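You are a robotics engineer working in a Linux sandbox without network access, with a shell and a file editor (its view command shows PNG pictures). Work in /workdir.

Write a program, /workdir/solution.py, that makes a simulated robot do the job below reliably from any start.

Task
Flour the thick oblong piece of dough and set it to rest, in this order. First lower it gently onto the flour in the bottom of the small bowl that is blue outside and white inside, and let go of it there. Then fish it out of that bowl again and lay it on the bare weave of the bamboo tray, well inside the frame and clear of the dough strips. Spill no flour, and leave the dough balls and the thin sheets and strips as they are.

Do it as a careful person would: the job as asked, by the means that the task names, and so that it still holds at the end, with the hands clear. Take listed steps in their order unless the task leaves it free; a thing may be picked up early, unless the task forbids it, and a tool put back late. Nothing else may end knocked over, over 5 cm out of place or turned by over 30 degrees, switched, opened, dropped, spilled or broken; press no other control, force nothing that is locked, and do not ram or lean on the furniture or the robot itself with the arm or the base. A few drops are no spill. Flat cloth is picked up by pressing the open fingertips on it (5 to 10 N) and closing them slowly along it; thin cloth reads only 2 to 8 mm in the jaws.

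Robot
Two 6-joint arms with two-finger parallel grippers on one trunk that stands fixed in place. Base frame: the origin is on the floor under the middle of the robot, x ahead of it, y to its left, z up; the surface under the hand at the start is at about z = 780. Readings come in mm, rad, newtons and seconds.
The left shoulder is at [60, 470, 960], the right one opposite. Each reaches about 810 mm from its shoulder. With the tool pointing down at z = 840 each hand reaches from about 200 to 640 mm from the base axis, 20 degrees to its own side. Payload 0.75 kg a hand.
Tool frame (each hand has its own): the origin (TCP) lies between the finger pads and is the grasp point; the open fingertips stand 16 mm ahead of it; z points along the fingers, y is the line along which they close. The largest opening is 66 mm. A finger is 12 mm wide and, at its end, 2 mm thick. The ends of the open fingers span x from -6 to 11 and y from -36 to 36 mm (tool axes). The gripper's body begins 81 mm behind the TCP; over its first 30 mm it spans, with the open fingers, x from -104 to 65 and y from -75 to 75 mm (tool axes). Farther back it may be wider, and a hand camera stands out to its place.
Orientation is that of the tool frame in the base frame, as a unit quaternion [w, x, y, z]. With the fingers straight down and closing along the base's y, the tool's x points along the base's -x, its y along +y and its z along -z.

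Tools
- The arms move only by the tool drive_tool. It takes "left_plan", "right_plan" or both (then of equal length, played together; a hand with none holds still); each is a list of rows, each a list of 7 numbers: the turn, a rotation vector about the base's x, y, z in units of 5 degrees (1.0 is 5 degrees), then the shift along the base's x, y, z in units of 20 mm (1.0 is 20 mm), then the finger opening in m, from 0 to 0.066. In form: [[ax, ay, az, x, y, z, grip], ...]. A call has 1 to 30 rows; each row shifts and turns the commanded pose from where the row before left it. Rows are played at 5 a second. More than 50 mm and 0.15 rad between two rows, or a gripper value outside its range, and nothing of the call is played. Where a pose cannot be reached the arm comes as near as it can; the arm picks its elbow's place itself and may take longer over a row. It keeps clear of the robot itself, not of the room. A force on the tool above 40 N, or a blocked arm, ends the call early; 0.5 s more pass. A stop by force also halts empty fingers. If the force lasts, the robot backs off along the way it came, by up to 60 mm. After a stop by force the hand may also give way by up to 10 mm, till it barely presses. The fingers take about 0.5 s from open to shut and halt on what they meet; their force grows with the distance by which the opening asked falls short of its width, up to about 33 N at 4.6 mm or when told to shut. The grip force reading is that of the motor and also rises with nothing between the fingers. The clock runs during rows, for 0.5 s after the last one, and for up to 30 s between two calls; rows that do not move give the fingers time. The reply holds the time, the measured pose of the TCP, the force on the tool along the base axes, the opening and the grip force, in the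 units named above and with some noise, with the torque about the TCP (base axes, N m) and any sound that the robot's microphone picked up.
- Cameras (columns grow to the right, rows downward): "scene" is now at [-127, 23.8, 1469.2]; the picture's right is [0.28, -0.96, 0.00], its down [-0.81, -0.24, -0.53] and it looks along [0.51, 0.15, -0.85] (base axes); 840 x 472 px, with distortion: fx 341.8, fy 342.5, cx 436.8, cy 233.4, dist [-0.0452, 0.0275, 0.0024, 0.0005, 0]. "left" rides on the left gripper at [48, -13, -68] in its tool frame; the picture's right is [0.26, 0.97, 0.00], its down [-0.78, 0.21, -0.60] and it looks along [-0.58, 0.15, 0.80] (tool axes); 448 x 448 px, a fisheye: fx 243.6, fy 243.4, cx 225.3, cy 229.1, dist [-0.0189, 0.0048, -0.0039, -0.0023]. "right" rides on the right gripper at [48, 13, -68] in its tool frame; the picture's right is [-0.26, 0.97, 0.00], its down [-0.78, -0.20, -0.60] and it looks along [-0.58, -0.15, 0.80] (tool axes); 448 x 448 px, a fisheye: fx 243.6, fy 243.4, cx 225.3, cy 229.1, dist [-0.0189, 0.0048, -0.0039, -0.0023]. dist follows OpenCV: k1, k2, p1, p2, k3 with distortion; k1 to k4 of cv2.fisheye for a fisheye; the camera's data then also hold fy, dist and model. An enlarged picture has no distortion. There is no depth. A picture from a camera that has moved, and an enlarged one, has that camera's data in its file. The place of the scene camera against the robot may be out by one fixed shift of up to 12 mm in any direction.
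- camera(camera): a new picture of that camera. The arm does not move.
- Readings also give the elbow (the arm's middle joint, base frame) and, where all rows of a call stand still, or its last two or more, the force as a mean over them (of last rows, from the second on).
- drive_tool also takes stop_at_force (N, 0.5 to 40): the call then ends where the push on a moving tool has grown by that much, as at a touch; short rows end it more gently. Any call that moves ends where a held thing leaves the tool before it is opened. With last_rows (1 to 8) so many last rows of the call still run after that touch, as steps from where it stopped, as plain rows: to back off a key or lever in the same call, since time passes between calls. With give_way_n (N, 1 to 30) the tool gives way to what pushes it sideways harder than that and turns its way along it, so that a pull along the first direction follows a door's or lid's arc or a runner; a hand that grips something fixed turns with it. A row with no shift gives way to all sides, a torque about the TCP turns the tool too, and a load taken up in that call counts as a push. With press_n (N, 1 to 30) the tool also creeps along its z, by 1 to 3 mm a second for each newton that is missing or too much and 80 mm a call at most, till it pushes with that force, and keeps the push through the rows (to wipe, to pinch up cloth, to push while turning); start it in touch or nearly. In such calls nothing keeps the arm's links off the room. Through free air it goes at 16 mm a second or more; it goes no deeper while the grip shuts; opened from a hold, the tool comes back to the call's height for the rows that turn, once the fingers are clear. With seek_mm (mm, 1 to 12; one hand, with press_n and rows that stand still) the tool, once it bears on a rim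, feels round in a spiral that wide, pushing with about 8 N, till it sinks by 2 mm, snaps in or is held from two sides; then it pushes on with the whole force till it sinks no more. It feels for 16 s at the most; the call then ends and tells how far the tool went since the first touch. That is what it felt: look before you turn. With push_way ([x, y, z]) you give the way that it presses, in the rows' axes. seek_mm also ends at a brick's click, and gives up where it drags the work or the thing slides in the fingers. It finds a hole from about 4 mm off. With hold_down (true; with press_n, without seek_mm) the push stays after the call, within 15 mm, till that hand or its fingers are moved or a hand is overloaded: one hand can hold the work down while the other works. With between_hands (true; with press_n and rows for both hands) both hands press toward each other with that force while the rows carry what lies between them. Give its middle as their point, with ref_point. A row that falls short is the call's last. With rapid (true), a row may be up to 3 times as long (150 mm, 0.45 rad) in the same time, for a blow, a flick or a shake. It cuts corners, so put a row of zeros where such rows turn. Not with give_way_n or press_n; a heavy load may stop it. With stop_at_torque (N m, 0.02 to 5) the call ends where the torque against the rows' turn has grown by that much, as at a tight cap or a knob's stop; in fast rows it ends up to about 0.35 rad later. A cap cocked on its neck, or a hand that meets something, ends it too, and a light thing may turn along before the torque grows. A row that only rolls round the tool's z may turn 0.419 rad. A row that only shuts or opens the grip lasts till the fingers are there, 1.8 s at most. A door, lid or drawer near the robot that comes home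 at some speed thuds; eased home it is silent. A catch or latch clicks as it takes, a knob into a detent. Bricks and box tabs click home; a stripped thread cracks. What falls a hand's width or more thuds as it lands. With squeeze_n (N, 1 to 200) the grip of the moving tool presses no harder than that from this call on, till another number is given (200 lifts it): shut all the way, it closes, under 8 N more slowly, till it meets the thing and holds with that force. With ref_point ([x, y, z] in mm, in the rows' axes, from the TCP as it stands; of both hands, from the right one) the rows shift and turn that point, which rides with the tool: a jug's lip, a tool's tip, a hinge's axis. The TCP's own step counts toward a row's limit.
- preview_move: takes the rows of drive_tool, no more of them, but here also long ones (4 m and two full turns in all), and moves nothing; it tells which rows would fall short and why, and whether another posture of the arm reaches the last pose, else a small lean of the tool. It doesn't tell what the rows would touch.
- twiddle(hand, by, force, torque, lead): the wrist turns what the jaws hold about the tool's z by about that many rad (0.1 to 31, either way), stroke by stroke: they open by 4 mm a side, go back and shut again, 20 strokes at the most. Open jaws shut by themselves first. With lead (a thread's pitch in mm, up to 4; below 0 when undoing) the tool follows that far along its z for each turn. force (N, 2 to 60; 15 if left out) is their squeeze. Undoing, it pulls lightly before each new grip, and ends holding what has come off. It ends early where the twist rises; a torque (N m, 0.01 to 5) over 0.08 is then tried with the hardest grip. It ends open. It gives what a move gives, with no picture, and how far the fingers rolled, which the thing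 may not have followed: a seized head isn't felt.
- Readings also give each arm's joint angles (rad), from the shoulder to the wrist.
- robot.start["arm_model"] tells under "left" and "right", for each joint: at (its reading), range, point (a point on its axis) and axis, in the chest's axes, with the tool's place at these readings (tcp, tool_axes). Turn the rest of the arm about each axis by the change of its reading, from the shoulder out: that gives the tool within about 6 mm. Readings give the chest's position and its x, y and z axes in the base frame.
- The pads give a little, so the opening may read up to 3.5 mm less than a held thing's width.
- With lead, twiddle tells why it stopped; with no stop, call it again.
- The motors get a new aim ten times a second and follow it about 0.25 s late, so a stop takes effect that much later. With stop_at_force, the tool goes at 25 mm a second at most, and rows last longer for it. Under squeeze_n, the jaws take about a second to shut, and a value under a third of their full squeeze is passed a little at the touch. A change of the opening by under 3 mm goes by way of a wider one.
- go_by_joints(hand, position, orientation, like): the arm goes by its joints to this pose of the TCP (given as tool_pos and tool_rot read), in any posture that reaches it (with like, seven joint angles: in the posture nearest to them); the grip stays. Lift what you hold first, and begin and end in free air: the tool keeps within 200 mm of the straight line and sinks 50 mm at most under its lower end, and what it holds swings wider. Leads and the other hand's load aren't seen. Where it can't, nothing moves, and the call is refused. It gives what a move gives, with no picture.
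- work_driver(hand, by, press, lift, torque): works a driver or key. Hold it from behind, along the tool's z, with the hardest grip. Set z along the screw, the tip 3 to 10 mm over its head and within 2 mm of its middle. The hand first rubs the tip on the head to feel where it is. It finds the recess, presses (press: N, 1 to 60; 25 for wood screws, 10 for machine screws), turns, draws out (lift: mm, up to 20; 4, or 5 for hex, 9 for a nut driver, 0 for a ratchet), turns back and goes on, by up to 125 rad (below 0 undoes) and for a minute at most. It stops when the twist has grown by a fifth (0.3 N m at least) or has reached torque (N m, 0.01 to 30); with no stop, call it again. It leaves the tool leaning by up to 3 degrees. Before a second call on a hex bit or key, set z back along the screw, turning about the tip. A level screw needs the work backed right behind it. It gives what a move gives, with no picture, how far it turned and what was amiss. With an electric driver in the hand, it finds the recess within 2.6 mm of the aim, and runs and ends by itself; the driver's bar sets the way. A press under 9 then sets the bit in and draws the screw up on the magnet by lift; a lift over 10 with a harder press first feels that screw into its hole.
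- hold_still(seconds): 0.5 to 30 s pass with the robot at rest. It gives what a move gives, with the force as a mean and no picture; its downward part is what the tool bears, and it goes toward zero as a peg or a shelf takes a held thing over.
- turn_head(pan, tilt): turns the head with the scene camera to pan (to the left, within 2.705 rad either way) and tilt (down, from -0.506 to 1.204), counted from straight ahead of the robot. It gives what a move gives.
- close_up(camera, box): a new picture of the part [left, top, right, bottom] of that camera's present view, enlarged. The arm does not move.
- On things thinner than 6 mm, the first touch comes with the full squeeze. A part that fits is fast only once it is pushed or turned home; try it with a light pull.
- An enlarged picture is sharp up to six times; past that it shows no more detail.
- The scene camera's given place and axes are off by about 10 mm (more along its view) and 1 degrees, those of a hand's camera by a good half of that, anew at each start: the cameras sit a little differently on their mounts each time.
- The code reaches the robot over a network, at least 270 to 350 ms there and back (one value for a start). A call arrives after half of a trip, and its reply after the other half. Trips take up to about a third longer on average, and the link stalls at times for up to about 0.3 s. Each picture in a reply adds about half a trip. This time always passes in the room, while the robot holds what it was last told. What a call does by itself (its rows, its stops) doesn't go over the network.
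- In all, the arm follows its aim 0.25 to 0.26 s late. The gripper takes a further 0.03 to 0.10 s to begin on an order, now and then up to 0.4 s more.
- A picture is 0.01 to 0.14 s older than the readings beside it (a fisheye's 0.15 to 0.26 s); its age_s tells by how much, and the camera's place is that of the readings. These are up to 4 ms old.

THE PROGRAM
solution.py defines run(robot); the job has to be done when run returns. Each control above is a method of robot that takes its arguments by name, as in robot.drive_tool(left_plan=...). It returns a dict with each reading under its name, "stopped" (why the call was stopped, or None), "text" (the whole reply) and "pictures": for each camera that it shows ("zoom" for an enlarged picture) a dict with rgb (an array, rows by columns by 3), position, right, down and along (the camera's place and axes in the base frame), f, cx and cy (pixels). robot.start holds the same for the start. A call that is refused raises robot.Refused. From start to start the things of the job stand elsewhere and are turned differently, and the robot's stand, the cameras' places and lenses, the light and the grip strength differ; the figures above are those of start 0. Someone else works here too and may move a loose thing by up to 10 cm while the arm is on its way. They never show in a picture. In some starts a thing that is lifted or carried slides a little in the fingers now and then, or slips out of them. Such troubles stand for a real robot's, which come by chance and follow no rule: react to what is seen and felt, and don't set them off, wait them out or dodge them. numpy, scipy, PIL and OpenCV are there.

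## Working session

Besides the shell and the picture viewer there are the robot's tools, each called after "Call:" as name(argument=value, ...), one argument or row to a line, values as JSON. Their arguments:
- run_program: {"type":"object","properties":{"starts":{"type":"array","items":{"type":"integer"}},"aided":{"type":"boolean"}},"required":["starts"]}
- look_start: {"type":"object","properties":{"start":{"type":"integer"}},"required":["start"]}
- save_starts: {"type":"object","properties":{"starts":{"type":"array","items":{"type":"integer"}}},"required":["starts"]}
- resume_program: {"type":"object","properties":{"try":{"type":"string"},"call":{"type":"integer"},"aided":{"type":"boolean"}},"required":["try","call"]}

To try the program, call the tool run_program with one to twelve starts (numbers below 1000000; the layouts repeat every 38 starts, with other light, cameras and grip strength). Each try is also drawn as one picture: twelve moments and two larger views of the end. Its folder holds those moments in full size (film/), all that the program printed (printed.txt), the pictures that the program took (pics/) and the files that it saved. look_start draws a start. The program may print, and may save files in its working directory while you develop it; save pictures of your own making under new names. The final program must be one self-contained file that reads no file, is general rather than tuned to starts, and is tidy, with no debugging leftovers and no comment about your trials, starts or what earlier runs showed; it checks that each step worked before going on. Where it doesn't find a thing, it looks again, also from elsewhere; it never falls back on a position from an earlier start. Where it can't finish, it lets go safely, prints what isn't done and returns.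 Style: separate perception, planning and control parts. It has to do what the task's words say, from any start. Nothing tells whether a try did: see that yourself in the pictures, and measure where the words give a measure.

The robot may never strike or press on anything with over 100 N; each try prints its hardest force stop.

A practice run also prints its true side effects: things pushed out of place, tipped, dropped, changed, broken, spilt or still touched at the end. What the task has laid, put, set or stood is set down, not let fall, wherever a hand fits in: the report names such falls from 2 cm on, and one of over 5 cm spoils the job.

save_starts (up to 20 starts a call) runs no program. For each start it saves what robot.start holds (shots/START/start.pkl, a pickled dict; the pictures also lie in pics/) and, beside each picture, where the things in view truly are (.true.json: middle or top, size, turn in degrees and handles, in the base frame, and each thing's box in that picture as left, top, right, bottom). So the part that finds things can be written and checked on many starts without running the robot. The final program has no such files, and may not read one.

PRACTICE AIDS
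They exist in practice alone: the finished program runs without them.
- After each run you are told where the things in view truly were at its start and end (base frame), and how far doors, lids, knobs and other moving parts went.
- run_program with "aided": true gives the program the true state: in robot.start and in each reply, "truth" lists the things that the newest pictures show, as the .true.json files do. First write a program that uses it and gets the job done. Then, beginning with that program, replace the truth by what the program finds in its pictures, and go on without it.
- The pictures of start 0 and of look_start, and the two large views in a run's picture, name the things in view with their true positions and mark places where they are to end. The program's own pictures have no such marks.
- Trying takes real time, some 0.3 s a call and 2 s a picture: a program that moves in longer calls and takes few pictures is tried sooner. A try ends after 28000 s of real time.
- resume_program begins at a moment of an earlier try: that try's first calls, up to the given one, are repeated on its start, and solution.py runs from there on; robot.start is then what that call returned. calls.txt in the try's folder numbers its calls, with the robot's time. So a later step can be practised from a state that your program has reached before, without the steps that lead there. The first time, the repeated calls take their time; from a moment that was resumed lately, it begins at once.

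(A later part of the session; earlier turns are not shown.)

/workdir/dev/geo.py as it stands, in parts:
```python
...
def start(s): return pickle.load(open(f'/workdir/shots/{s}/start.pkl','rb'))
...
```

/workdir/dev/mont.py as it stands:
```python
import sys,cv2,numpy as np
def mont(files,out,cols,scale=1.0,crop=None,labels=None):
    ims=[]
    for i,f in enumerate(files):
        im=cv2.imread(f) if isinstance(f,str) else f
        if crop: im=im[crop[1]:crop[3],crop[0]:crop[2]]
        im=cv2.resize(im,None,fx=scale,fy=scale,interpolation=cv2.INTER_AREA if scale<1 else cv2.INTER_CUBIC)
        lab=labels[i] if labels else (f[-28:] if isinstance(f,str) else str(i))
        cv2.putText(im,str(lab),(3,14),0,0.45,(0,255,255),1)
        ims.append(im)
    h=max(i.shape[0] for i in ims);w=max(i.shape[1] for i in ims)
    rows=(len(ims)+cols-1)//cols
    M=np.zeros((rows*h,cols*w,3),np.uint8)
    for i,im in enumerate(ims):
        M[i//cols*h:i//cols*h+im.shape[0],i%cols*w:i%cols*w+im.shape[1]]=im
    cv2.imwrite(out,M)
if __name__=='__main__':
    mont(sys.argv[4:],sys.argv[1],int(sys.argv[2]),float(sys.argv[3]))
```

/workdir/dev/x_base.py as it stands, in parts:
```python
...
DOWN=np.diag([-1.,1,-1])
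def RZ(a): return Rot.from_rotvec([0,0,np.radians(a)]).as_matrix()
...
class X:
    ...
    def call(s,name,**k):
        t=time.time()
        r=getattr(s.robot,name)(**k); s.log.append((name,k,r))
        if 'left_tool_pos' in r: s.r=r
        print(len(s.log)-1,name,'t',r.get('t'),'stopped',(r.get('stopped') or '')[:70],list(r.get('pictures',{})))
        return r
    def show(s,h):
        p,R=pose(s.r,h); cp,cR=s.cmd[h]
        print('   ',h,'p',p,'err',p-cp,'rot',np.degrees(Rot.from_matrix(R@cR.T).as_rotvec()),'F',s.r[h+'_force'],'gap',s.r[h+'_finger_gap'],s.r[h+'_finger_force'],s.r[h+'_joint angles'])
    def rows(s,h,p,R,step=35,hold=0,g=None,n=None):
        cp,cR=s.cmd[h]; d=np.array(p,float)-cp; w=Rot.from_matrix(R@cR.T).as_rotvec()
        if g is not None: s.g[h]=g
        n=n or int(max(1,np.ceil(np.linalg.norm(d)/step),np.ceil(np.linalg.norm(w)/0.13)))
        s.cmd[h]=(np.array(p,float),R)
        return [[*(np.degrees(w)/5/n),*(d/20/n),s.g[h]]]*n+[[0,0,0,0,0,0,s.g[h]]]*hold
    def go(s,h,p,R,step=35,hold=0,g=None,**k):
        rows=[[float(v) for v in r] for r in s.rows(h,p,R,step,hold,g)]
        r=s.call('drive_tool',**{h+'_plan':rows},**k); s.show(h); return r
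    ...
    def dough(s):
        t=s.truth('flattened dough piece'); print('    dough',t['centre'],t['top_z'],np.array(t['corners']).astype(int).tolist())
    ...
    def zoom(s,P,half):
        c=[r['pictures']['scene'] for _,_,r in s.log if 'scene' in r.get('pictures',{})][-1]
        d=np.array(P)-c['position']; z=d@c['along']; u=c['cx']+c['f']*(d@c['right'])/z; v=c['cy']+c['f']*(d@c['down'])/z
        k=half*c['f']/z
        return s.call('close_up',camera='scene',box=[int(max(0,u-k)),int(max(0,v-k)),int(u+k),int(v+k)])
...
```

```bash
cd /workdir; head -75 runs/005_start2/printed.txt | grep -v camera | cut -c1-150; python3 dev/mont.py /tmp/m.png 4 0.55 runs/005_start2/pics/*zoom.png;python3 dev/mont.py /tmp/m2.png 4 1 $(ls runs/005_start2/pics/*right.png | tail -n +2 | head -12)
```

```text
1 turn_head t 1.3 stopped  []
2 drive_tool t 4.7 stopped  []
    left p [ 295.9  595.4 1052.6] err [-4.1 -4.6  2.6] rot [-1.15  0.   -0.34] F [-10.8, -5.4, -6.7] gap 66.1 0.0 [-0.501, -0.297, 0.0, 1.908, 0.016, 
4 drive_tool t 8.7 stopped  []
    right p [ 424.5 -268.2  908.4] err [-2.5 -3.2  8.4] rot [ 0.65  1.3  -0.16] F [2.6, 2.1, 6.9] gap 66.1 0.1 [0.496, 0.298, 0.0, 1.686, 0.021, 1.171
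5 close_up t None stopped  ['zoom']
6 close_up t None stopped  ['zoom']
8 drive_tool t 12.6 stopped  []
    right p [ 425.9 -268.   832.9] err [-1.1 -3.   7.9] rot [ 0.73  1.38 -0.32] F [3.3, 2.6, 6.1] gap 66.1 0.1 [0.494, 0.426, 0.0, 1.773, 0.024, 0.958
10 drive_tool t 15.6 stopped  []
    right p [ 426.5 -267.6  796.3] err [-0.5 -2.6 11.3] rot [0.73 1.22 0.  ] F [2.7, 1.2, 15.3] gap 66.1 0.1 [0.494, 0.503, 0.0, 1.791, 0.028, 0.862, 
    dough [427.0, -265.0, 784.0] 789.0 [[450, -232, 788], [401, -232, 782], [397, -295, 782], [446, -301, 788]]
12 drive_tool t 17.7 stopped  []
    right p [ 424.1 -267.3  796. ] err [-2.9 -2.3 11. ] rot [0.49 1.46 0.32] F [3.8, 2.0, 19.4] gap 51.0 7.3 [0.497, 0.499, 0.0, 1.796, 0.024, 0.864, 
    dough [426.0, -265.0, 784.0] 790.0 [[449, -232, 788], [399, -232, 782], [397, -296, 782], [446, -301, 788]]
14 drive_tool t 19.8 stopped stopped in row 4 (right hand): the held thing left the tool; the comma []
    right p [ 420.7 -268.   797.1] err [ -6.3  -3.  -52.9] rot [0.08 2.35 0.16] F [-1.2, 0.0, 0.8] gap 50.5 0.1 [0.501, 0.497, 0.0, 1.798, 0.026, 0.88
    dough [422.0, -266.0, 784.0] 790.0 [[443, -302, 788], [444, -233, 788], [394, -234, 783], [398, -302, 783]]
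16 close_up t None stopped  ['zoom']
17 hold_still t 25.6 stopped  []
    right p [ 421.6 -267.9  797.2] err [ -5.4  -2.9 -52.8] rot [0.16 2.11 0.16] F [-1.6, 0.0, 0.6] gap 50.5 0.6 [0.499, 0.497, 0.0, 1.796, 0.026, 0.88
    dough [422.0, -266.0, 784.0] 790.0 [[443, -302, 788], [444, -232, 788], [394, -234, 783], [398, -302, 783]]
18 drive_tool t 27.6 stopped stopped in row 5 (right hand): the force on the tool passed its limit  []
    right p [ 424.7 -266.4  796.4] err [-2.3 -1.4  6.4] rot [0.89 1.05 0.65] F [1.5, 1.8, 6.2] gap 51.4 3.7 [0.499, 0.496, 0.0, 1.803, 0.028, 0.852, -
    dough [425.0, -265.0, 784.0] 790.0 [[445, -301, 788], [446, -231, 788], [397, -233, 783], [400, -301, 783]]
19 drive_tool t 28.9 stopped  []
    right p [ 425.  -266.4  796.9] err [-2.  -1.4  6.9] rot [0.81 0.97 0.65] F [-10.7, -5.2, -1.7] gap 65.9 0.1 [0.499, 0.496, 0.0, 1.799, 0.028, 0.85
    dough [424.0, -265.0, 784.0] 790.0 [[446, -301, 788], [446, -231, 788], [397, -233, 783], [401, -301, 783]]
20 drive_tool t 31.1 stopped  []
    right p [ 423.7 -268.   855.4] err [-3.3 -3.  -4.6] rot [0.32 2.27 0.73] F [-3.4, -2.4, -9.2] gap 65.9 0.0 [0.496, 0.389, 0.0, 1.744, 0.026, 1.042
    dough [424.0, -265.0, 784.0] 790.0 [[446, -301, 788], [446, -231, 788], [397, -233, 783], [401, -301, 783]]
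22 close_up t None stopped  ['zoom']
    dough [424.0, -265.0, 784.0] 790.0 [[446, -301, 788], [446, -231, 788], [397, -233, 783], [401, -301, 783]]
23 drive_tool t 36.0 stopped  []
    right p [ 431.1 -264.2  800.2] err [ 4.1  0.8 15.2] rot [1.22 0.08 0.49] F [3.7, 1.8, 6.4] gap 65.9 0.1 [0.497, 0.496, 0.0, 1.785, 0.024, 0.852, -
    dough [424.0, -265.0, 784.0] 790.0 [[446, -301, 788], [446, -231, 788], [397, -233, 783], [401, -301, 783]]
25 drive_tool t 39.1 stopped  []
    right p [ 430.2 -264.4  798.2] err [ 3.2  0.6 13.2] rot [ 1.13 -0.    0.4 ] F [-1.1, -1.1, 4.2] gap 40.7 0.0 [0.499, 0.497, 0.0, 1.791, 0.024, 0.8
    dough [430.0, -264.0, 785.0] 792.0 [[453, -300, 788], [451, -229, 788], [401, -232, 783], [408, -301, 782]]
27 drive_tool t 42.3 stopped  []
    right p [ 424.1 -266.8  845.8] err [-2.9 -1.8 -4.2] rot [0.24 2.19 0.65] F [-3.1, -1.2, -9.2] gap 37.5 0.0 [0.497, 0.408, 0.0, 1.751, 0.026, 1.014
    dough [421.0, -266.0, 785.0] 791.0 [[444, -302, 788], [443, -232, 788], [393, -233, 782], [399, -303, 783]]
29 close_up t None stopped  ['zoom']
30 hold_still t 48.1 stopped  []
    right p [ 425.5 -266.4  848.2] err [-1.5 -1.4 -1.8] rot [0.41 1.86 0.65] F [1.6, 0.9, -7.3] gap 37.5 0.1 [0.497, 0.405, 0.0, 1.747, 0.026, 1.018, 
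    dough [421.0, -266.0, 785.0] 791.0 [[444, -302, 788], [443, -232, 788], [393, -233, 782], [399, -303, 783]]
31 drive_tool t 50.6 stopped  []
    right p [ 430.6 -264.   804.9] err [ 3.6  1.  14.9] rot [ 1.38 -0.08  0.65] F [3.8, 3.8, 6.8] gap 37.5 0.0 [0.497, 0.483, 0.0, 1.789, 0.026, 0.859
    dough [422.0, -266.0, 784.0] 791.0 [[444, -302, 788], [443, -232, 788], [393, -233, 782], [399, -304, 783]]
32 drive_tool t 51.8 stopped  []
    right p [ 430.2 -264.4  803.8] err [ 3.2  0.6 13.8] rot [ 1.3  -0.    0.65] F [-0.9, 0.2, 4.5] gap 65.5 0.1 [0.497, 0.485, 0.0, 1.789, 0.026, 0.85
    dough [411.0, -268.0, 784.0] 791.0 [[434, -303, 788], [433, -234, 788], [384, -233, 782], [385, -302, 782]]
33 drive_tool t 54.1 stopped  []
    right p [ 423.  -267.8  855.5] err [-4.  -2.8 -4.5] rot [0.16 2.27 0.65] F [-2.1, -2.6, -10.3] gap 65.5 0.0 [0.497, 0.389, 0.0, 1.745, 0.024, 1.04
    dough [410.0, -269.0, 784.0] 791.0 [[434, -303, 788], [431, -234, 788], [381, -235, 782], [384, -304, 782]]
35 close_up t None stopped  ['zoom']
    dough [410.0, -269.0, 784.0] 791.0 [[434, -303, 788], [431, -234, 788], [381, -235, 782], [384, -304, 782]]
36 drive_tool t 58.9 stopped  []
    right p [ 431.8 -263.8  801.2] err [ 4.8  1.2 16.2] rot [ 1.3  -0.16  0.49] F [4.8, 1.8, 9.1] gap 65.6 0.2 [0.497, 0.494, 0.0, 1.784, 0.024, 0.853
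    dough [410.0, -268.0, 784.0] 791.0 [[434, -303, 788], [432, -234, 788], [382, -234, 782], [385, -304, 783]]
38 drive_tool t 62.9 stopped  []
    right p [ 429.7 -263.8  798.9] err [ 2.7  1.2 13.9] rot [1.3  0.16 0.65] F [1.6, 1.7, 5.9] gap 24.9 0.1 [0.499, 0.497, 0.0, 1.791, 0.028, 0.846, -
    dough [423.0, -267.0, 784.0] 792.0 [[447, -304, 788], [446, -233, 788], [396, -229, 782], [402, -307, 783]]
```

View /tmp/m.png

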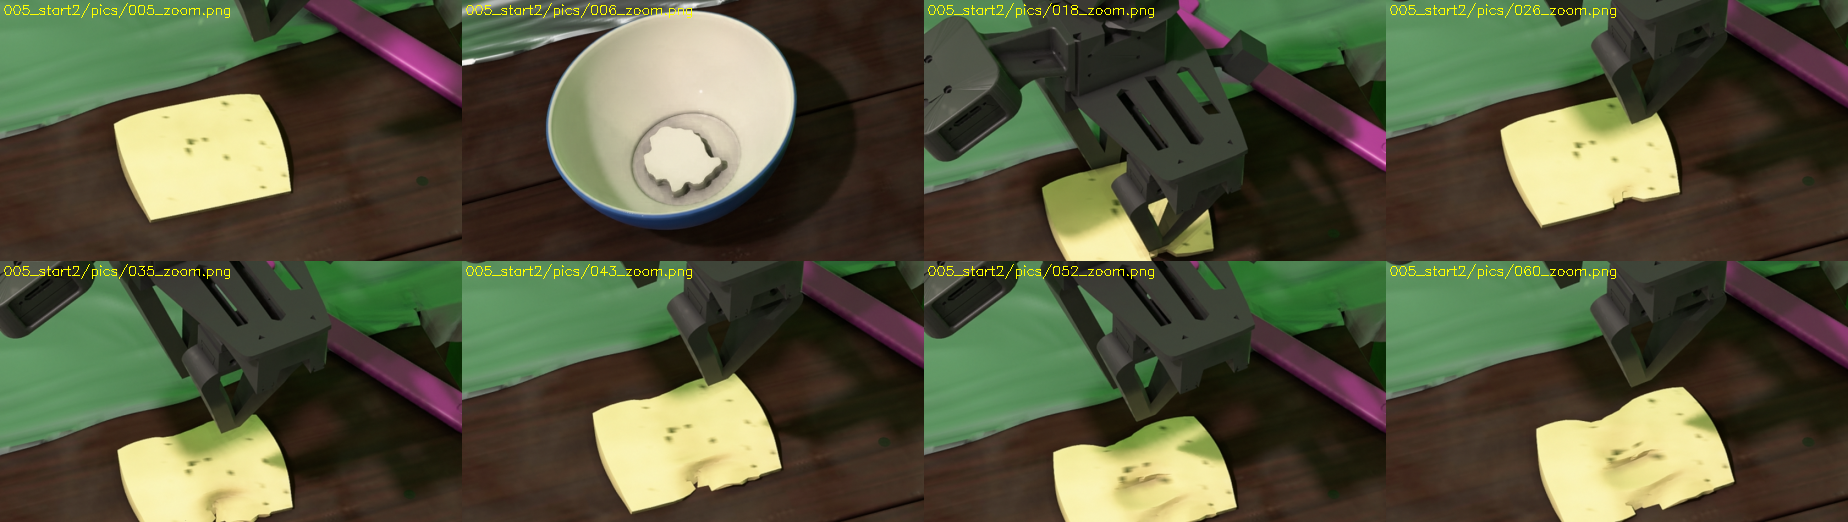

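View /tmp/m2.png

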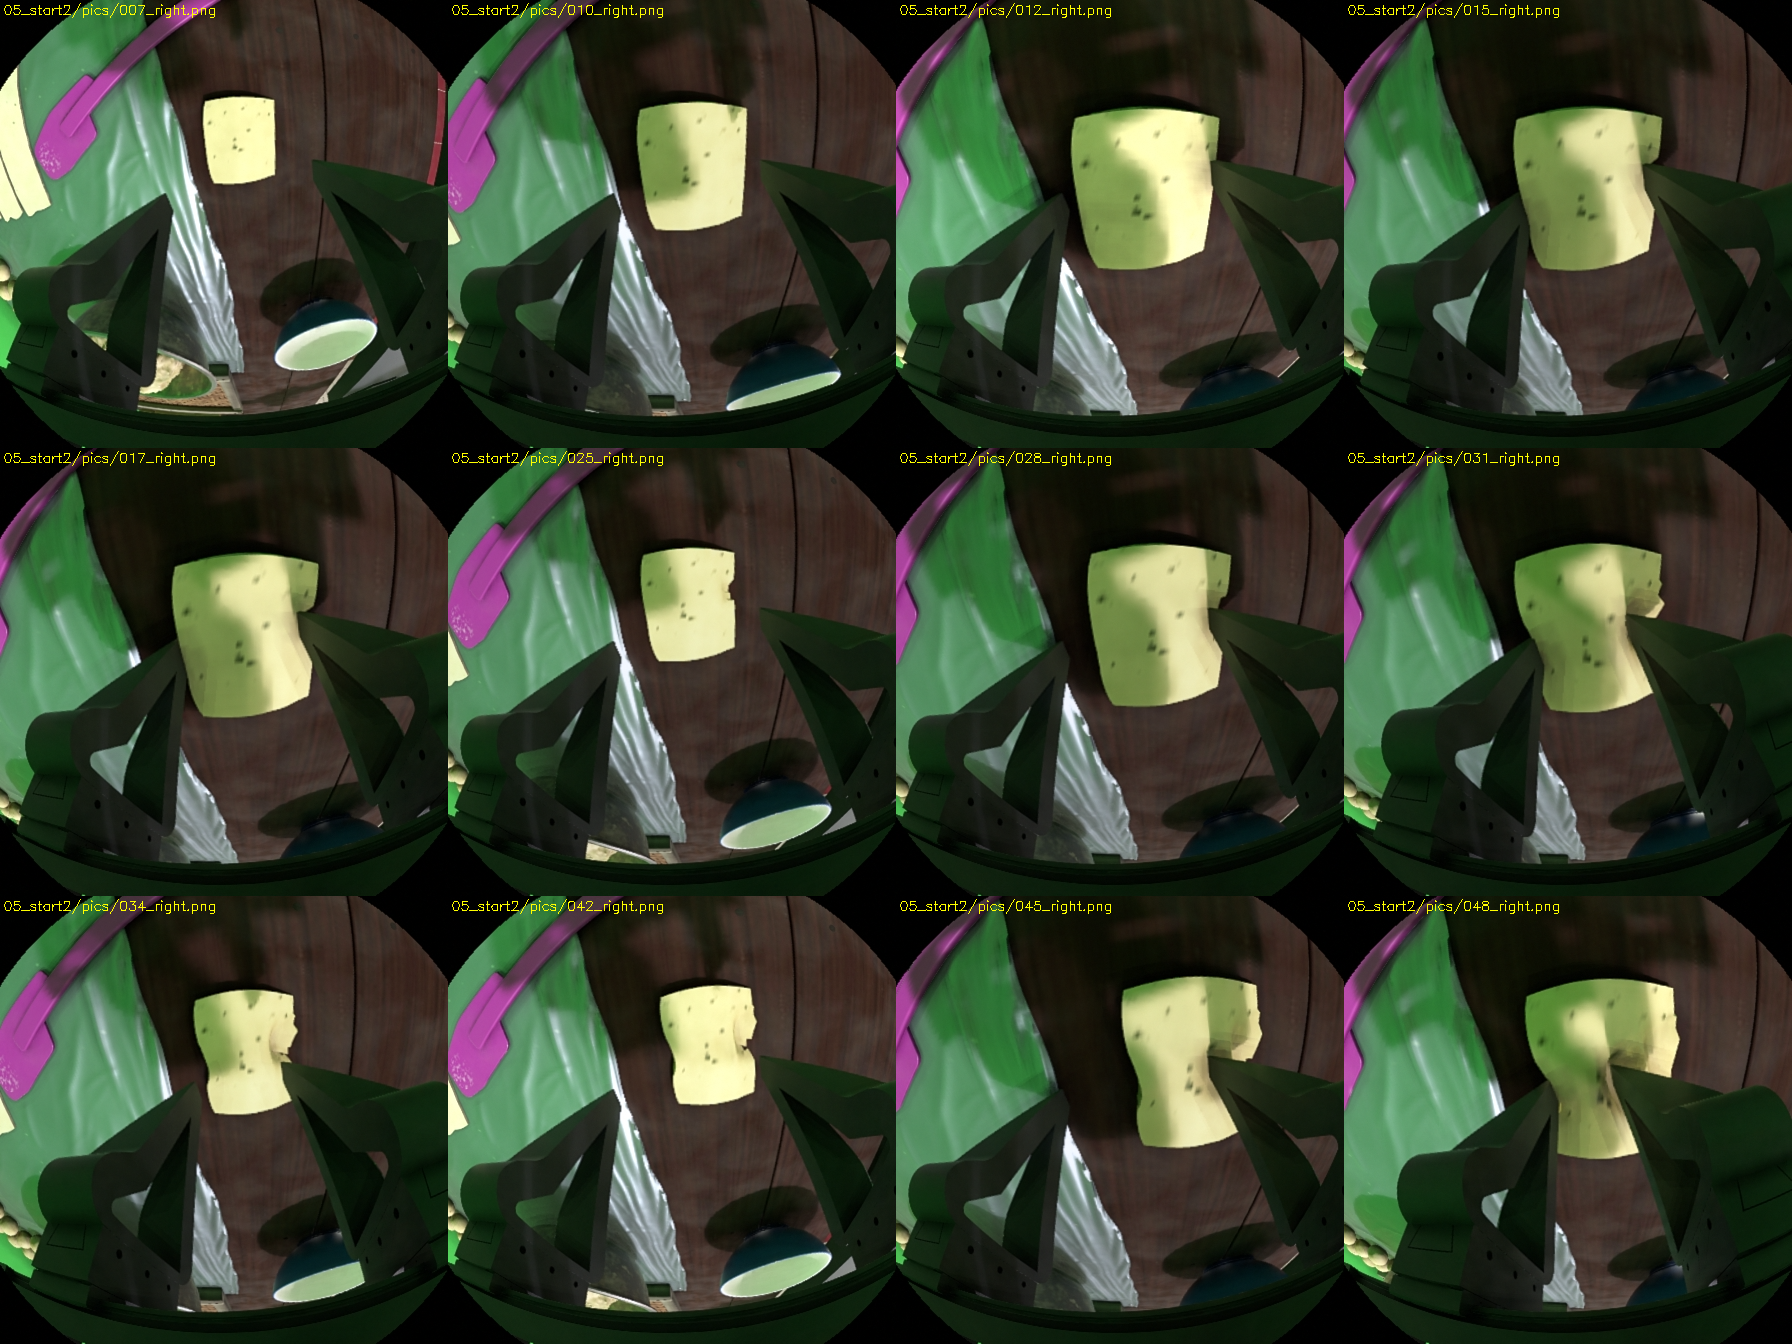

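```bash
cd /workdir; cat > dev/x3.py <<'E'
SQ=1.0;G=0.0
def main(x):
    d=np.array([427,-265,784.]);R=RZ(90)@DOWN
    x.cmd['right']=(np.array([427,-265,785.]),R)
    r=x.call('preview_move',right_plan=[[0,0,0,0,0,1,0.066]]); print(r)
    r=x.call('preview_move',right_plan=[[0,0,0,30,0,1,0.066]]); print(r['text'])
    x.call('camera',camera='scene')
    x.go('right',[d[0],d[1],797],R)
    x.go('right',[d[0],d[1],797],R,g=G,squeeze_n=SQ); x.dough()
    x.call('hold_still',seconds=1); x.show('right'); x.dough()
    x.call('camera',camera='right')
    r=x.go('right',[d[0],d[1],850],R,step=8); x.dough()
    if r['stopped']: return
    x.call('camera',camera='right'); x.zoom(d+[0,0,40],60)
    for i in range(3):
        x.call('hold_still',seconds=3); x.show('right'); x.dough()
    r=x.go('right',[d[0],d[1],790],R,step=8); x.dough()
    if r['stopped']: return
    x.go('right',[d[0],d[1],795],R,g=0.066); x.dough()
    x.go('right',[d[0],d[1],860],R,step=10); x.dough()
    x.call('camera',camera='right'); x.zoom(d,60); x.dough()
E
cat dev/x_base.py dev/x3.py > solution.py
```

```text
(no output)
```

Call:
resume_program(
  try="005_start2",
  call=10,
  aided=true,
)

```text
start 2: the program ran to its end; ended at 24 s after 8 calls; force stops 0; side effects: none; picture: runs/006_start2/film.png
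truly, at the start (base frame, mm): flattened dough piece middle [427.0, -265.0, 784.0]; cereal bowl middle [328.0, -4.0, 814.0], turned -60.0 degrees; bamboo tray middle [730.0, 373.0, 796.0], turned -90.0 degrees; floury dough bowl middle [608.0, 8.0, 827.0], turned -90.0 degrees; dough lump middle [616.0, 24.0, 827.0]
truly, at the end (base frame, mm): flattened dough piece middle [416.0, -268.0, 785.0]; cereal bowl middle [328.0, -4.0, 814.0], turned -60.0 degrees; bamboo tray middle [730.0, 373.0, 796.0], turned -90.0 degrees; purple spatula middle [522.0, -346.0, 784.0], turned -151.0 degrees; dough sheet middle [676.0, -335.0, 782.0]; pasta machine crank middle [503.0, -545.0, 871.0], turned to -0.0 degrees (shut 0.0, open 360.0); dough sheet middle [740.0, -335.0, 782.0]; floury dough bowl middle [608.0, 8.0, 827.0], turned -90.0 degrees; dough lump middle [616.0, 24.0, 827.0]; plain roller middle [566.0, -598.0, 880.0], turned to -0.0 degrees (shut 0.0, open 360.0); dough sheet middle [804.0, -326.0, 782.0]; thickness dial middle [668.0, -586.0, 880.0], turned to 45.0 degrees (shut 0.0, open 270.0)
truly, parts that move: pasta machine crank turns from 0 (shut) to 360 (open) degrees: -0 at the start, -0 to -0 on the way, -0 at the end; plain roller turns from 0 (shut) to 360 (open) degrees: -0 at the start, -0 to -0 on the way, -0 at the end; thickness dial turns from 0 (shut) to 270 (open) degrees: 45 at the start, 45 to 45 on the way, 45 at the end
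, 871.0], 'handles': [[344.0, -481.0, 848.0]], 'moves': 'turns', 'axis': [1.0, -0.05, 0.0], 'pivot': [567.0, -569.0, 880.0], 'now': -0.0, 'shut_open': [0.0, 360.0]}, {'name': 'dough sheet', 'centre': [740.0, -335.0, 782.0], 'corners': [[766.0, -422.0, 781.0], [767.0, -232.0, 781.0], [723.0, -230.0, 781.0], [708.0, -421.0, 781.0]], 'top_z': 783.0}, {'name': 'floury dough bowl', 'centre': [608.0, 8.0, 827.0], 'size': [252.0, 248.0, 94.0], 'yaw': -90.0, 'tilt': 0, 'foot_top_z': [780.0, 875.0]}, {'name': 'dough lump', 'centre': [616.0, 24.0, 827.0], 'corners': [[698.0, 22.0, 829.0], [602.0, 105.0, 822.0], [543.0, 1.0, 809.0], [634.0, -63.0, 820.0]], 'top_z': 893.0}, {'name': 'plain roller', 'centre': [566.0, -598.0, 880.0], 'moves': 'turns', 'axis': [-1.0, 0.05, 0.0], 'pivot': [566.0, -598.0, 880.0], 'now': -0.0, 'shut_open': [0.0, 360.0]}, {'name': 'dough sheet', 'centre': [804.0, -326.0, 782.0], 'corners': [[832.0, -417.0, 782.0], [824.0, -220.0, 782.0], [779.0, -235.0, 781.0], [775.0, -409.0, 782.0]], 'top_z': 783.0}], 'pictures': {}}
2 preview_move t None stopped  []
right hand would fall short: row 1 (row 1: joint 2 at its end (1 is at the shoulder); short by 402.0 mm and 0.0 rad; no clear posture reaches the last pose from here)
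3 camera t None stopped  ['scene']
4 drive_tool t 17.8 stopped  []
    right p [ 425.5 -267.8  796.2] err [-1.5 -2.8 -0.8] rot [ 0.65  1.62 -0.16] F [4.8, 0.9, -1.2] gap 66.1 0.1 [0.494, 0.501, 0.0, 1.792, 0.028, 0.869, -1.093]
5 drive_tool t 19.6 stopped  []
    right p [ 424.1 -268.6  796.6] err [-2.9 -3.6 -0.4] rot [ 0.41  1.86 -0.16] F [2.0, 1.9, -0.7] gap 47.9 0.2 [0.496, 0.501, 0.0, 1.792, 0.028, 0.874, -1.091]
    dough [426.0, -265.0, 784.0] 790.0 [[447, -301, 788], [449, -232, 788], [399, -232, 782], [401, -300, 783]]
6 hold_still t 21.4 stopped  []
    right p [ 423.9 -268.7  796.6] err [-3.1 -3.7 -0.4] rot [ 0.41  1.86 -0.16] F [2.6, 1.2, 0.1] gap 47.7 1.0 [0.496, 0.501, 0.0, 1.792, 0.028, 0.876, -1.091]
    dough [426.0, -265.0, 784.0] 790.0 [[447, -301, 788], [449, -232, 788], [399, -232, 782], [401, -301, 783]]
7 camera t None stopped  ['right']
8 drive_tool t 24.2 stopped stopped in row 7 (right hand): the held thing left the tool; the comma []
    right p [ 419.9 -270.2  829.4] err [ -7.1  -5.2 -20.6] rot [-0.16  2.92 -0.16] F [5.8, 3.1, 4.5] gap 26.3 0.0 [0.497, 0.433, 0.0, 1.775, 0.024, 0.981, -1.084]
    dough [416.0, -268.0, 785.0] 791.0 [[438, -305, 788], [439, -235, 788], [390, -235, 782], [392, -303, 783]]
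```

```bash
cd /workdir; head -c 400 runs/006_start2/printed.txt; sed -i '/preview_move/d; s/^SQ=.*/SQ=2.0;G=0.0/' dev/x3.py; cat dev/x_base.py dev/x3.py > solution.py
```

```text
1 preview_move t None stopped  []
{'stopped': None, 'text': 'every row is in reach', 'every row is in reach': '', 'truth': [{'name': 'flattened dough piece', 'centre': [427.0, -265.0, 784.0], 'corners': [[450.0, -232.0, 788.0], [401.0, -232.0, 782.0], [397.0, -295.0, 782.0], [446.0, -301.0, 788.0]], 'top_z': 789.0}, {'name': 'cereal bowl', 'centre': [328.0, -4.0, 814.0], 'size': [150.0, 148.0, 68.
```

Call:
resume_program(
  try="005_start2",
  call=10,
  aided=true,
)

```text
start 2: the program ran to its end; ended at 45 s after 16 calls; force stops 0; side effects: none; picture: runs/007_start2/film.png
truly, at the start (base frame, mm): flattened dough piece middle [427.0, -265.0, 784.0]; cereal bowl middle [328.0, -4.0, 814.0], turned -60.0 degrees; bamboo tray middle [730.0, 373.0, 796.0], turned -90.0 degrees; floury dough bowl middle [608.0, 8.0, 827.0], turned -90.0 degrees; dough lump middle [616.0, 24.0, 827.0]
truly, at the end (base frame, mm): flattened dough piece middle [426.0, -265.0, 787.0]; cereal bowl middle [328.0, -4.0, 814.0], turned -60.0 degrees; bamboo tray middle [730.0, 373.0, 796.0], turned -90.0 degrees; purple spatula middle [522.0, -346.0, 784.0], turned -151.0 degrees; dough sheet middle [676.0, -335.0, 782.0]; pasta machine crank middle [503.0, -545.0, 871.0], turned to -0.0 degrees (shut 0.0, open 360.0); dough sheet middle [740.0, -335.0, 782.0]; floury dough bowl middle [608.0, 8.0, 827.0], turned -90.0 degrees; dough lump middle [616.0, 24.0, 827.0]; plain roller middle [566.0, -598.0, 880.0], turned to -0.0 degrees (shut 0.0, open 360.0); dough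 sheet middle [804.0, -326.0, 782.0]; thickness dial middle [668.0, -586.0, 880.0], turned to 45.0 degrees (shut 0.0, open 270.0)
truly, parts that move: pasta machine crank turns from 0 (shut) to 360 (open) degrees: -0 at the start, -0 to -0 on the way, -0 at the end; plain roller turns from 0 (shut) to 360 (open) degrees: -0 at the start, -0 to -0 on the way, -0 at the end; thickness dial turns from 0 (shut) to 270 (open) degrees: 45 at the start, 45 to 45 on the way, 45 at the end
302, 787], [445, -232, 788], [394, -230, 782], [400, -300, 782]]
5 camera t None stopped  ['right']
6 drive_tool t 24.9 stopped  []
    right p [ 418.9 -269.7  839.2] err [ -8.1  -4.7 -10.8] rot [-0.41  3.65  0.16] F [-2.7, -0.9, -11.1] gap 15.8 1.9 [0.497, 0.419, 0.0, 1.759, 0.028, 1.023, -1.093]
    dough [419.0, -269.0, 826.0] 842.0 [[444, -305, 825], [441, -237, 819], [393, -233, 816], [398, -302, 819]]
7 camera t None stopped  ['right']
8 close_up t None stopped  ['zoom']
9 hold_still t 29.8 stopped  []
    right p [ 420.4 -269.5  841.6] err [-6.6 -4.5 -8.4] rot [-0.24  3.32  0.08] F [4.2, 2.9, -7.6] gap 12.0 1.9 [0.496, 0.415, 0.0, 1.758, 0.028, 1.023, -1.093]
    dough [420.0, -269.0, 827.0] 846.0 [[446, -304, 825], [442, -239, 818], [394, -236, 815], [411, -310, 825]]
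10 hold_still t 33.6 stopped  []
    right p [ 421.1 -269.6  842.6] err [-5.9 -4.6 -7.4] rot [-0.08  3.16  0.08] F [5.7, 2.9, -6.1] gap 11.9 1.7 [0.496, 0.414, 0.0, 1.756, 0.028, 1.023, -1.093]
    dough [421.0, -269.0, 828.0] 847.0 [[447, -304, 826], [442, -238, 819], [395, -236, 815], [412, -310, 826]]
11 hold_still t 37.4 stopped  []
    right p [ 421.3 -269.4  843. ] err [-5.7 -4.4 -7. ] rot [-0.08  3.16  0.08] F [4.0, 1.6, -5.5] gap 11.9 1.5 [0.496, 0.412, 0.0, 1.756, 0.028, 1.023, -1.093]
    dough [421.0, -269.0, 829.0] 848.0 [[447, -304, 826], [443, -238, 820], [395, -236, 816], [412, -310, 827]]
12 drive_tool t 39.9 stopped  []
    right p [ 426.3 -267.9  797.3] err [-0.7 -2.9  7.3] rot [0.49 1.3  0.16] F [5.7, 2.2, 6.1] gap 11.9 1.7 [0.496, 0.499, 0.0, 1.792, 0.023, 0.866, -1.091]
    dough [426.0, -265.0, 787.0] 803.0 [[452, -303, 786], [445, -229, 785], [397, -230, 782], [405, -300, 782]]
13 drive_tool t 41.4 stopped  []
    right p [ 423.8 -268.6  797. ] err [-3.2 -3.6  2. ] rot [0.41 1.86 0.16] F [7.3, 3.9, 2.6] gap 65.9 0.0 [0.496, 0.499, 0.0, 1.794, 0.026, 0.874, -1.096]
    dough [426.0, -265.0, 787.0] 802.0 [[452, -303, 786], [445, -229, 785], [397, -230, 782], [405, -301, 782]]
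14 drive_tool t 43.7 stopped  []
    right p [ 419.8 -271.   849.3] err [ -7.2  -6.  -10.7] rot [-0.49  3.41  0.08] F [-2.6, -1.1, -10.1] gap 65.9 0.2 [0.496, 0.398, 0.0, 1.754, 0.024, 1.045, -1.091]
    dough [426.0, -265.0, 787.0] 802.0 [[452, -303, 786], [445, -229, 785], [397, -230, 782], [405, -301, 782]]
15 camera t None stopped  ['right']
16 close_up t None stopped  ['zoom']
    dough [426.0, -265.0, 787.0] 802.0 [[452, -303, 786], [445, -229, 785], [397, -230, 782], [405, -301, 782]]
```

```bash
cd /workdir; sed -i 's/^SQ=.*/SQ=5.0;G=0.028/' dev/x3.py; cat dev/x_base.py dev/x3.py > solution.py
```

```text
(no output)
```

Call:
resume_program(
  try="005_start2",
  call=10,
  aided=true,
)

```text
start 2: the program ran to its end; ended at 45 s after 16 calls; force stops 0; side effects: none; picture: runs/008_start2/film.png
truly, at the start (base frame, mm): flattened dough piece middle [427.0, -265.0, 784.0]; cereal bowl middle [328.0, -4.0, 814.0], turned -60.0 degrees; bamboo tray middle [730.0, 373.0, 796.0], turned -90.0 degrees; floury dough bowl middle [608.0, 8.0, 827.0], turned -90.0 degrees; dough lump middle [616.0, 24.0, 827.0]
truly, at the end (base frame, mm): flattened dough piece middle [426.0, -265.0, 786.0]; cereal bowl middle [328.0, -4.0, 814.0], turned -60.0 degrees; bamboo tray middle [730.0, 373.0, 796.0], turned -90.0 degrees; purple spatula middle [522.0, -346.0, 784.0], turned -151.0 degrees; dough sheet middle [676.0, -335.0, 782.0]; pasta machine crank middle [503.0, -545.0, 871.0], turned to -0.0 degrees (shut 0.0, open 360.0); dough sheet middle [740.0, -335.0, 782.0]; floury dough bowl middle [608.0, 8.0, 827.0], turned -90.0 degrees; dough lump middle [616.0, 24.0, 827.0]; plain roller middle [566.0, -598.0, 880.0], turned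 to -0.0 degrees (shut 0.0, open 360.0); dough sheet middle [804.0, -326.0, 782.0]; thickness dial middle [668.0, -586.0, 880.0], turned to 45.0 degrees (shut 0.0, open 270.0)
truly, parts that move: pasta machine crank turns from 0 (shut) to 360 (open) degrees: -0 at the start, -0 to -0 on the way, -0 at the end; plain roller turns from 0 (shut) to 360 (open) degrees: -0 at the start, -0 to -0 on the way, -0 at the end; thickness dial turns from 0 (shut) to 270 (open) degrees: 45 at the start, 45 to 45 on the way, 45 at the end
7, -303, 787], [445, -232, 788], [394, -231, 782], [400, -301, 782]]
5 camera t None stopped  ['right']
6 drive_tool t 26.1 stopped  []
    right p [ 419.  -269.9  839.5] err [ -8.   -4.9 -10.5] rot [-0.41  3.65  0.32] F [-3.4, -1.5, -9.5] gap 27.9 0.6 [0.497, 0.419, 0.0, 1.759, 0.028, 1.025, -1.096]
    dough [419.0, -269.0, 825.0] 837.0 [[443, -305, 827], [441, -236, 820], [390, -236, 815], [396, -304, 822]]
7 camera t None stopped  ['right']
8 close_up t None stopped  ['zoom']
9 hold_still t 30.9 stopped  []
    right p [ 420.4 -269.5  841.4] err [-6.6 -4.5 -8.6] rot [-0.24  3.48  0.32] F [1.3, 1.3, -7.9] gap 27.9 0.5 [0.496, 0.417, 0.0, 1.754, 0.028, 1.026, -1.096]
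    dough [420.0, -268.0, 826.0] 839.0 [[444, -305, 828], [442, -236, 819], [395, -234, 814], [398, -303, 823]]
10 hold_still t 34.8 stopped  []
    right p [ 421.  -269.2  842.5] err [-6.  -4.2 -7.5] rot [-0.24  3.32  0.32] F [3.6, 2.2, -5.9] gap 27.9 0.9 [0.496, 0.415, 0.0, 1.752, 0.028, 1.026, -1.096]
    dough [421.0, -268.0, 827.0] 840.0 [[445, -305, 829], [443, -236, 820], [396, -234, 815], [399, -303, 824]]
11 hold_still t 38.6 stopped  []
    right p [ 421.6 -269.   843.4] err [-5.4 -4.  -6.6] rot [-0.08  3.16  0.32] F [3.7, 1.3, -5.8] gap 27.9 0.6 [0.496, 0.414, 0.0, 1.752, 0.028, 1.028, -1.096]
    dough [421.0, -268.0, 828.0] 841.0 [[445, -305, 830], [443, -236, 820], [396, -234, 815], [399, -303, 825]]
12 drive_tool t 41.0 stopped  []
    right p [ 425.8 -267.7  797.2] err [-1.2 -2.7  7.2] rot [0.73 1.54 0.32] F [4.9, 2.9, 5.1] gap 27.9 0.5 [0.494, 0.499, 0.0, 1.791, 0.028, 0.869, -1.1]
    dough [425.0, -265.0, 786.0] 795.0 [[450, -302, 787], [447, -231, 788], [397, -230, 782], [403, -301, 782]]
13 drive_tool t 42.1 stopped  []
    right p [ 425.5 -268.8  796.8] err [-1.5 -3.8  1.8] rot [ 0.32  1.46 -0.32] F [3.0, 1.7, 0.1] gap 65.8 0.1 [0.496, 0.501, 0.0, 1.792, 0.023, 0.871, -1.086]
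    dough [426.0, -265.0, 786.0] 794.0 [[450, -302, 787], [447, -231, 788], [397, -230, 782], [403, -301, 782]]
14 drive_tool t 44.3 stopped  []
    right p [ 419.5 -271.2  849. ] err [ -7.5  -6.2 -11. ] rot [-0.65  3.4  -0.32] F [-3.7, -2.1, -9.5] gap 65.8 0.1 [0.497, 0.4, 0.0, 1.752, 0.019, 1.049, -1.08]
    dough [426.0, -265.0, 786.0] 794.0 [[450, -302, 787], [447, -231, 788], [397, -230, 782], [403, -301, 782]]
15 camera t None stopped  ['right']
16 close_up t None stopped  ['zoom']
    dough [426.0, -265.0, 786.0] 794.0 [[450, -302, 787], [447, -231, 788], [397, -230, 782], [403, -301, 782]]
```

```bash
cd /workdir; python3 - <<'E'
import sys,glob,cv2; sys.path.insert(0,'dev')
from mont import mont
ims=[]
for r in['007','008']:
    for f in sorted(glob.glob(f'runs/{r}_start2/pics/*.png')):
        if 'zoom' in f: ims.append(cv2.imread(f)[:448,196:644])
        elif 'right' in f and '000_' not in f: ims.append(cv2.imread(f))
    print(len(ims))
mont(ims,'/tmp/m.png',len(ims)//2,0.8)
E
```

```text
5
10
```

View /tmp/m.png

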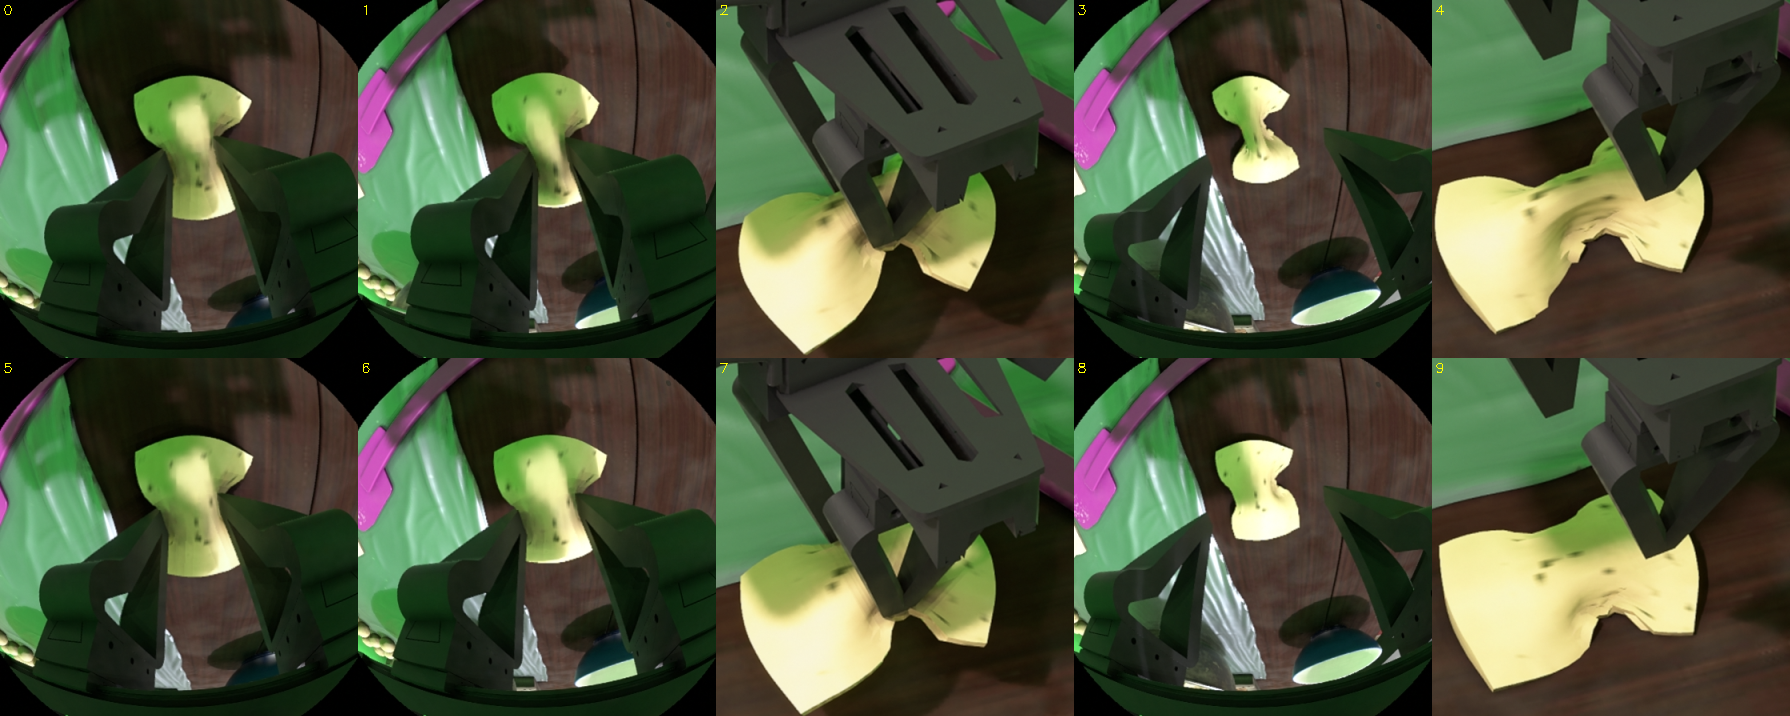

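```bash
cd /workdir; cat > dev/kin.py <<'E'
import numpy as np
from scipy.spatial.transform import Rotation as Rot
def turn(v): return Rot.from_rotvec(v).as_matrix()
def rv(R): return Rot.from_matrix(R).as_rotvec()
class Kin:
    def __init__(s,start,h):
        m=start['arm_model'][h]; C=np.array(start['chest position']); 
        s.use=[0,1,3,4,5,6]
        s.at=np.array(m['at'])[s.use]; s.pt=np.array(m['point'])[s.use]+C; a=np.array(m['axis'])[s.use]; s.ax=a/np.linalg.norm(a,axis=1)[:,None]
        s.tcp=np.array(m['tcp'])+C; s.R=Rot.from_matrix(np.array(m['tool_axes']).T).as_matrix(); s.rng=np.array(m['range'])[s.use]
    def fk(s,q):
        R=np.eye(3);t=np.zeros(3);A=[];P=[]
        for a,p,d in zip(s.ax,s.pt,q-s.at):
            A.append(R@a);P.append(R@p+t)
            Q=turn(a*d); t=t+R@(p-Q@p); R=R@Q
        p=R@s.tcp+t;A=np.array(A)
        return p,R@s.R,np.vstack([np.cross(A,p-np.array(P)).T,A.T*200])
    def ik(s,p,R,q):
        q=q.copy()
        for i in range(30):
            a,B,J=s.fk(q); e=np.r_[p-a,200*rv(R@B.T)]
            q+=np.linalg.solve(J.T@J+np.eye(6)*4,J.T@e)
        return q
E
cat > dev/fr.py <<'E'
import pickle,sys
from kin import *
np.set_printoptions(precision=1,suppress=True,linewidth=200)
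L=pickle.load(open(sys.argv[1]+'/log.pkl','rb'))
def pose(r,h):
    q=r[h+'_tool_rot']; return np.array(r[h+'_tool_pos'],float),Rot.from_quat(list(q[1:])+[q[0]]).as_matrix()
for h in sys.argv[2:]:
    K=Kin(L[0][2],h); cp,cR=pose(L[0][2],h); q0=K.at
    for i,(n,k,r) in enumerate(L[:17]):
        if h+'_tool_pos' not in r: continue
        if n=='drive_tool':
            for row in k.get(h+'_plan',[]):
                cp=cp+20*np.array(row[3:6]);cR=turn(np.radians(5)*np.array(row[:3]))@cR
        q=np.array(r[h+'_joint angles'])[K.use]; p,R=pose(r,h); a,B,J=K.fk(q)
        qc=K.ik(cp,cR,q); tau=J[:3].T@np.array(r[h+'_force'])/1000+J[3:].T@np.array(r[h+'_ft_torque'])/200
        print(i,r['t'],'fk',a-p,'dq',(q-q0)*1000,'lag',(qc-q)*1000,'tau',np.round(tau,2)); q0=q
E
cd dev; python3 fr.py ../runs/005_start2 right left
```

```text
0 0.0 fk [-0.4 -0.1  0. ] dq [ 0.7  0.4  0.2 -0.2  1.1 -0.1] lag [-1.3 -0.9  1.3  1.  -2.7  0.2] tau [0.1 0.  0.1 0.1 0.1 0. ]
1 1.3 fk [-0.4 -0.1 -0.1] dq [0. 0. 0. 0. 0. 0.] lag [-1.3 -0.9  1.3  1.  -2.7  0.2] tau [-0.2  0.7  2.  -0.   1.1 -0.1]
2 4.7 fk [-0.3  0.2  0.2] dq [ 0.  0. -2.  0.  0.  0.] lag [-1.3 -0.9  3.3  1.  -2.7  0.2] tau [-0.1  0.8  1.5  0.   0.7 -0. ]
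4 8.7 fk [0.5 0.1 0.9] dq [ -562.   -16.   604.    21.  -587. -2136.] lag [ 13.7  14.6  11.5 -21.8 -39.1  18.5] tau [ 0.3 -2.6 -2.5  0.1 -0.2 -0. ]
8 12.6 fk [ 0.2 -0.4 -0.1] dq [  -2.  128.   87.    3. -213.   -7.] lag [ 15.7  13.7   8.1 -24.9 -36.8  25.7] tau [ 0.4 -2.6 -2.6  0.  -0.3 -0.1]
10 15.6 fk [ 0.3 -0.  -0.2] dq [  0.  77.  18.   4. -96.  -7.] lag [ 15.7  21.2   9.5 -29.  -44.7  32.8] tau [ 0.  -5.9 -3.6  0.   0.5 -0.1]
12 17.7 fk [ 0.8 -0.6  0.7] dq [ 3. -4.  5. -4.  2.  0.] lag [ 12.7  25.2   4.5 -25.  -46.7  32.8] tau [ 0.1 -7.9 -5.1  0.   0.1 -0.2]
14 19.8 fk [-0.1  0.   0.1] dq [ 4. -2.  2.  2. 17.  5.] lag [   8.7 -104.5  -38.   -26.9  108.4   27.6] tau [0.2 0.3 0.7 0.2 0.7 0.1]
0 0.0 fk [-0.1 -0.2 -0. ] dq [ 0.   0.1  0.   0.5 -0.  -0.2] lag [-0.4 -0.9  1.1 -0.  -1.   0.7] tau [0.3 0.1 0.  0.2 0.  0. ]
1 1.3 fk [-0.1 -0.  -0. ] dq [ 0.  0.  0. -2.  0.  0.] lag [-0.4 -0.9  1.1  2.  -1.   0.7] tau [-0.4  0.1  0.  -0.1 -0.  -0. ]
2 4.7 fk [-0.3 -0.   0.1] dq [-1370.  -403.   655.    18.  -253. -1375.] lag [  4.8  14.   -3.6 -16.4 -20.   10.9] tau [-0.1  1.   4.9 -0.2  2.7  0. ]
4 8.7 fk [-0.1  0.6 -0.2] dq [-5.  4. -7.  1. -2. -2.] lag [  9.8  10.    3.4 -17.4 -18.   12.9] tau [0.3 0.5 3.5 0.1 2.  0.1]
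8 12.6 fk [-0.2  0.4  0. ] dq [ 0.  0. -2.  0.  0.  0.] lag [  9.8  10.    5.4 -17.4 -18.   12.9] tau [0.2 0.2 2.9 0.1 1.8 0. ]
10 15.6 fk [ 0.2 -0.   0.5] dq [ 0.  0. -2.  0.  0.  0.] lag [  9.8  10.    7.4 -17.4 -18.   12.9] tau [0.3 0.  1.8 0.2 1.1 0.1]
12 17.7 fk [ 0.2 -0.  -0.1] dq [0. 2. 0. 0. 0. 0.] lag [  9.8   8.    7.4 -17.4 -18.   12.9] tau [ 0.3 -0.1  1.7  0.2  1.3  0.1]
14 19.8 fk [ 0.2 -0.1 -0.2] dq [0. 0. 0. 0. 0. 0.] lag [  9.8   8.    7.4 -17.4 -18.   12.9] tau [-0.1 -0.1 -0.3 -0.1 -0.3  0. ]
```

```bash
cd /workdir; cat > dev/x4.py <<'E'
def main(x):
    np.set_printoptions(precision=1)
    K={h:Kin(x.r,h) for h in('left','right')}
    goal={'left':(np.array([350,100,900.]),RZ(90)@DOWN),'right':(np.array([427,-265,900.]),RZ(-90)@DOWN)}
    qc={}
    for h in ('right','left'):
        p,R=goal[h]; q=Rot.from_matrix(R).as_quat()
        r=x.call('go_by_joints',hand=h,position=p.tolist(),orientation=[q[3],*q[:3]],like=x.r[h+'_joint angles']); x.cmd[h]=goal[h]; x.show(h)
        qc[h]=K[h].ik(p,R,np.array(x.r[h+'_joint angles'])[K[h].use])
    print(r['text'][-300:])
    for d in [0,0,10,20,30,40,50,50,40,30,20,10,0,-10,-20,-30,-40,-40,-40,-30,-20,-10,0,10,20,120,0,-120,0]:
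        k={}
        for h in K:
            p,R,_=K[h].fk(qc[h]+np.array([1,1,-1,1,1,1])*d/1000)
            k[h+'_plan']=[[float(v) for v in r] for r in x.rows(h,p,R,n=1 if 0<abs(d)<100 else 4)]
        r=x.robot.drive_tool(**k)
        print(d,r['t'],*[(np.array(r[h+'_joint angles'])[K[h].use]-qc[h])*1000*np.array([1,1,-1,1,1,1])-d for h in K],r['right_force'])
E
cat dev/kin.py dev/x_base.py dev/x4.py > solution.py
```

```text
(no output)
```

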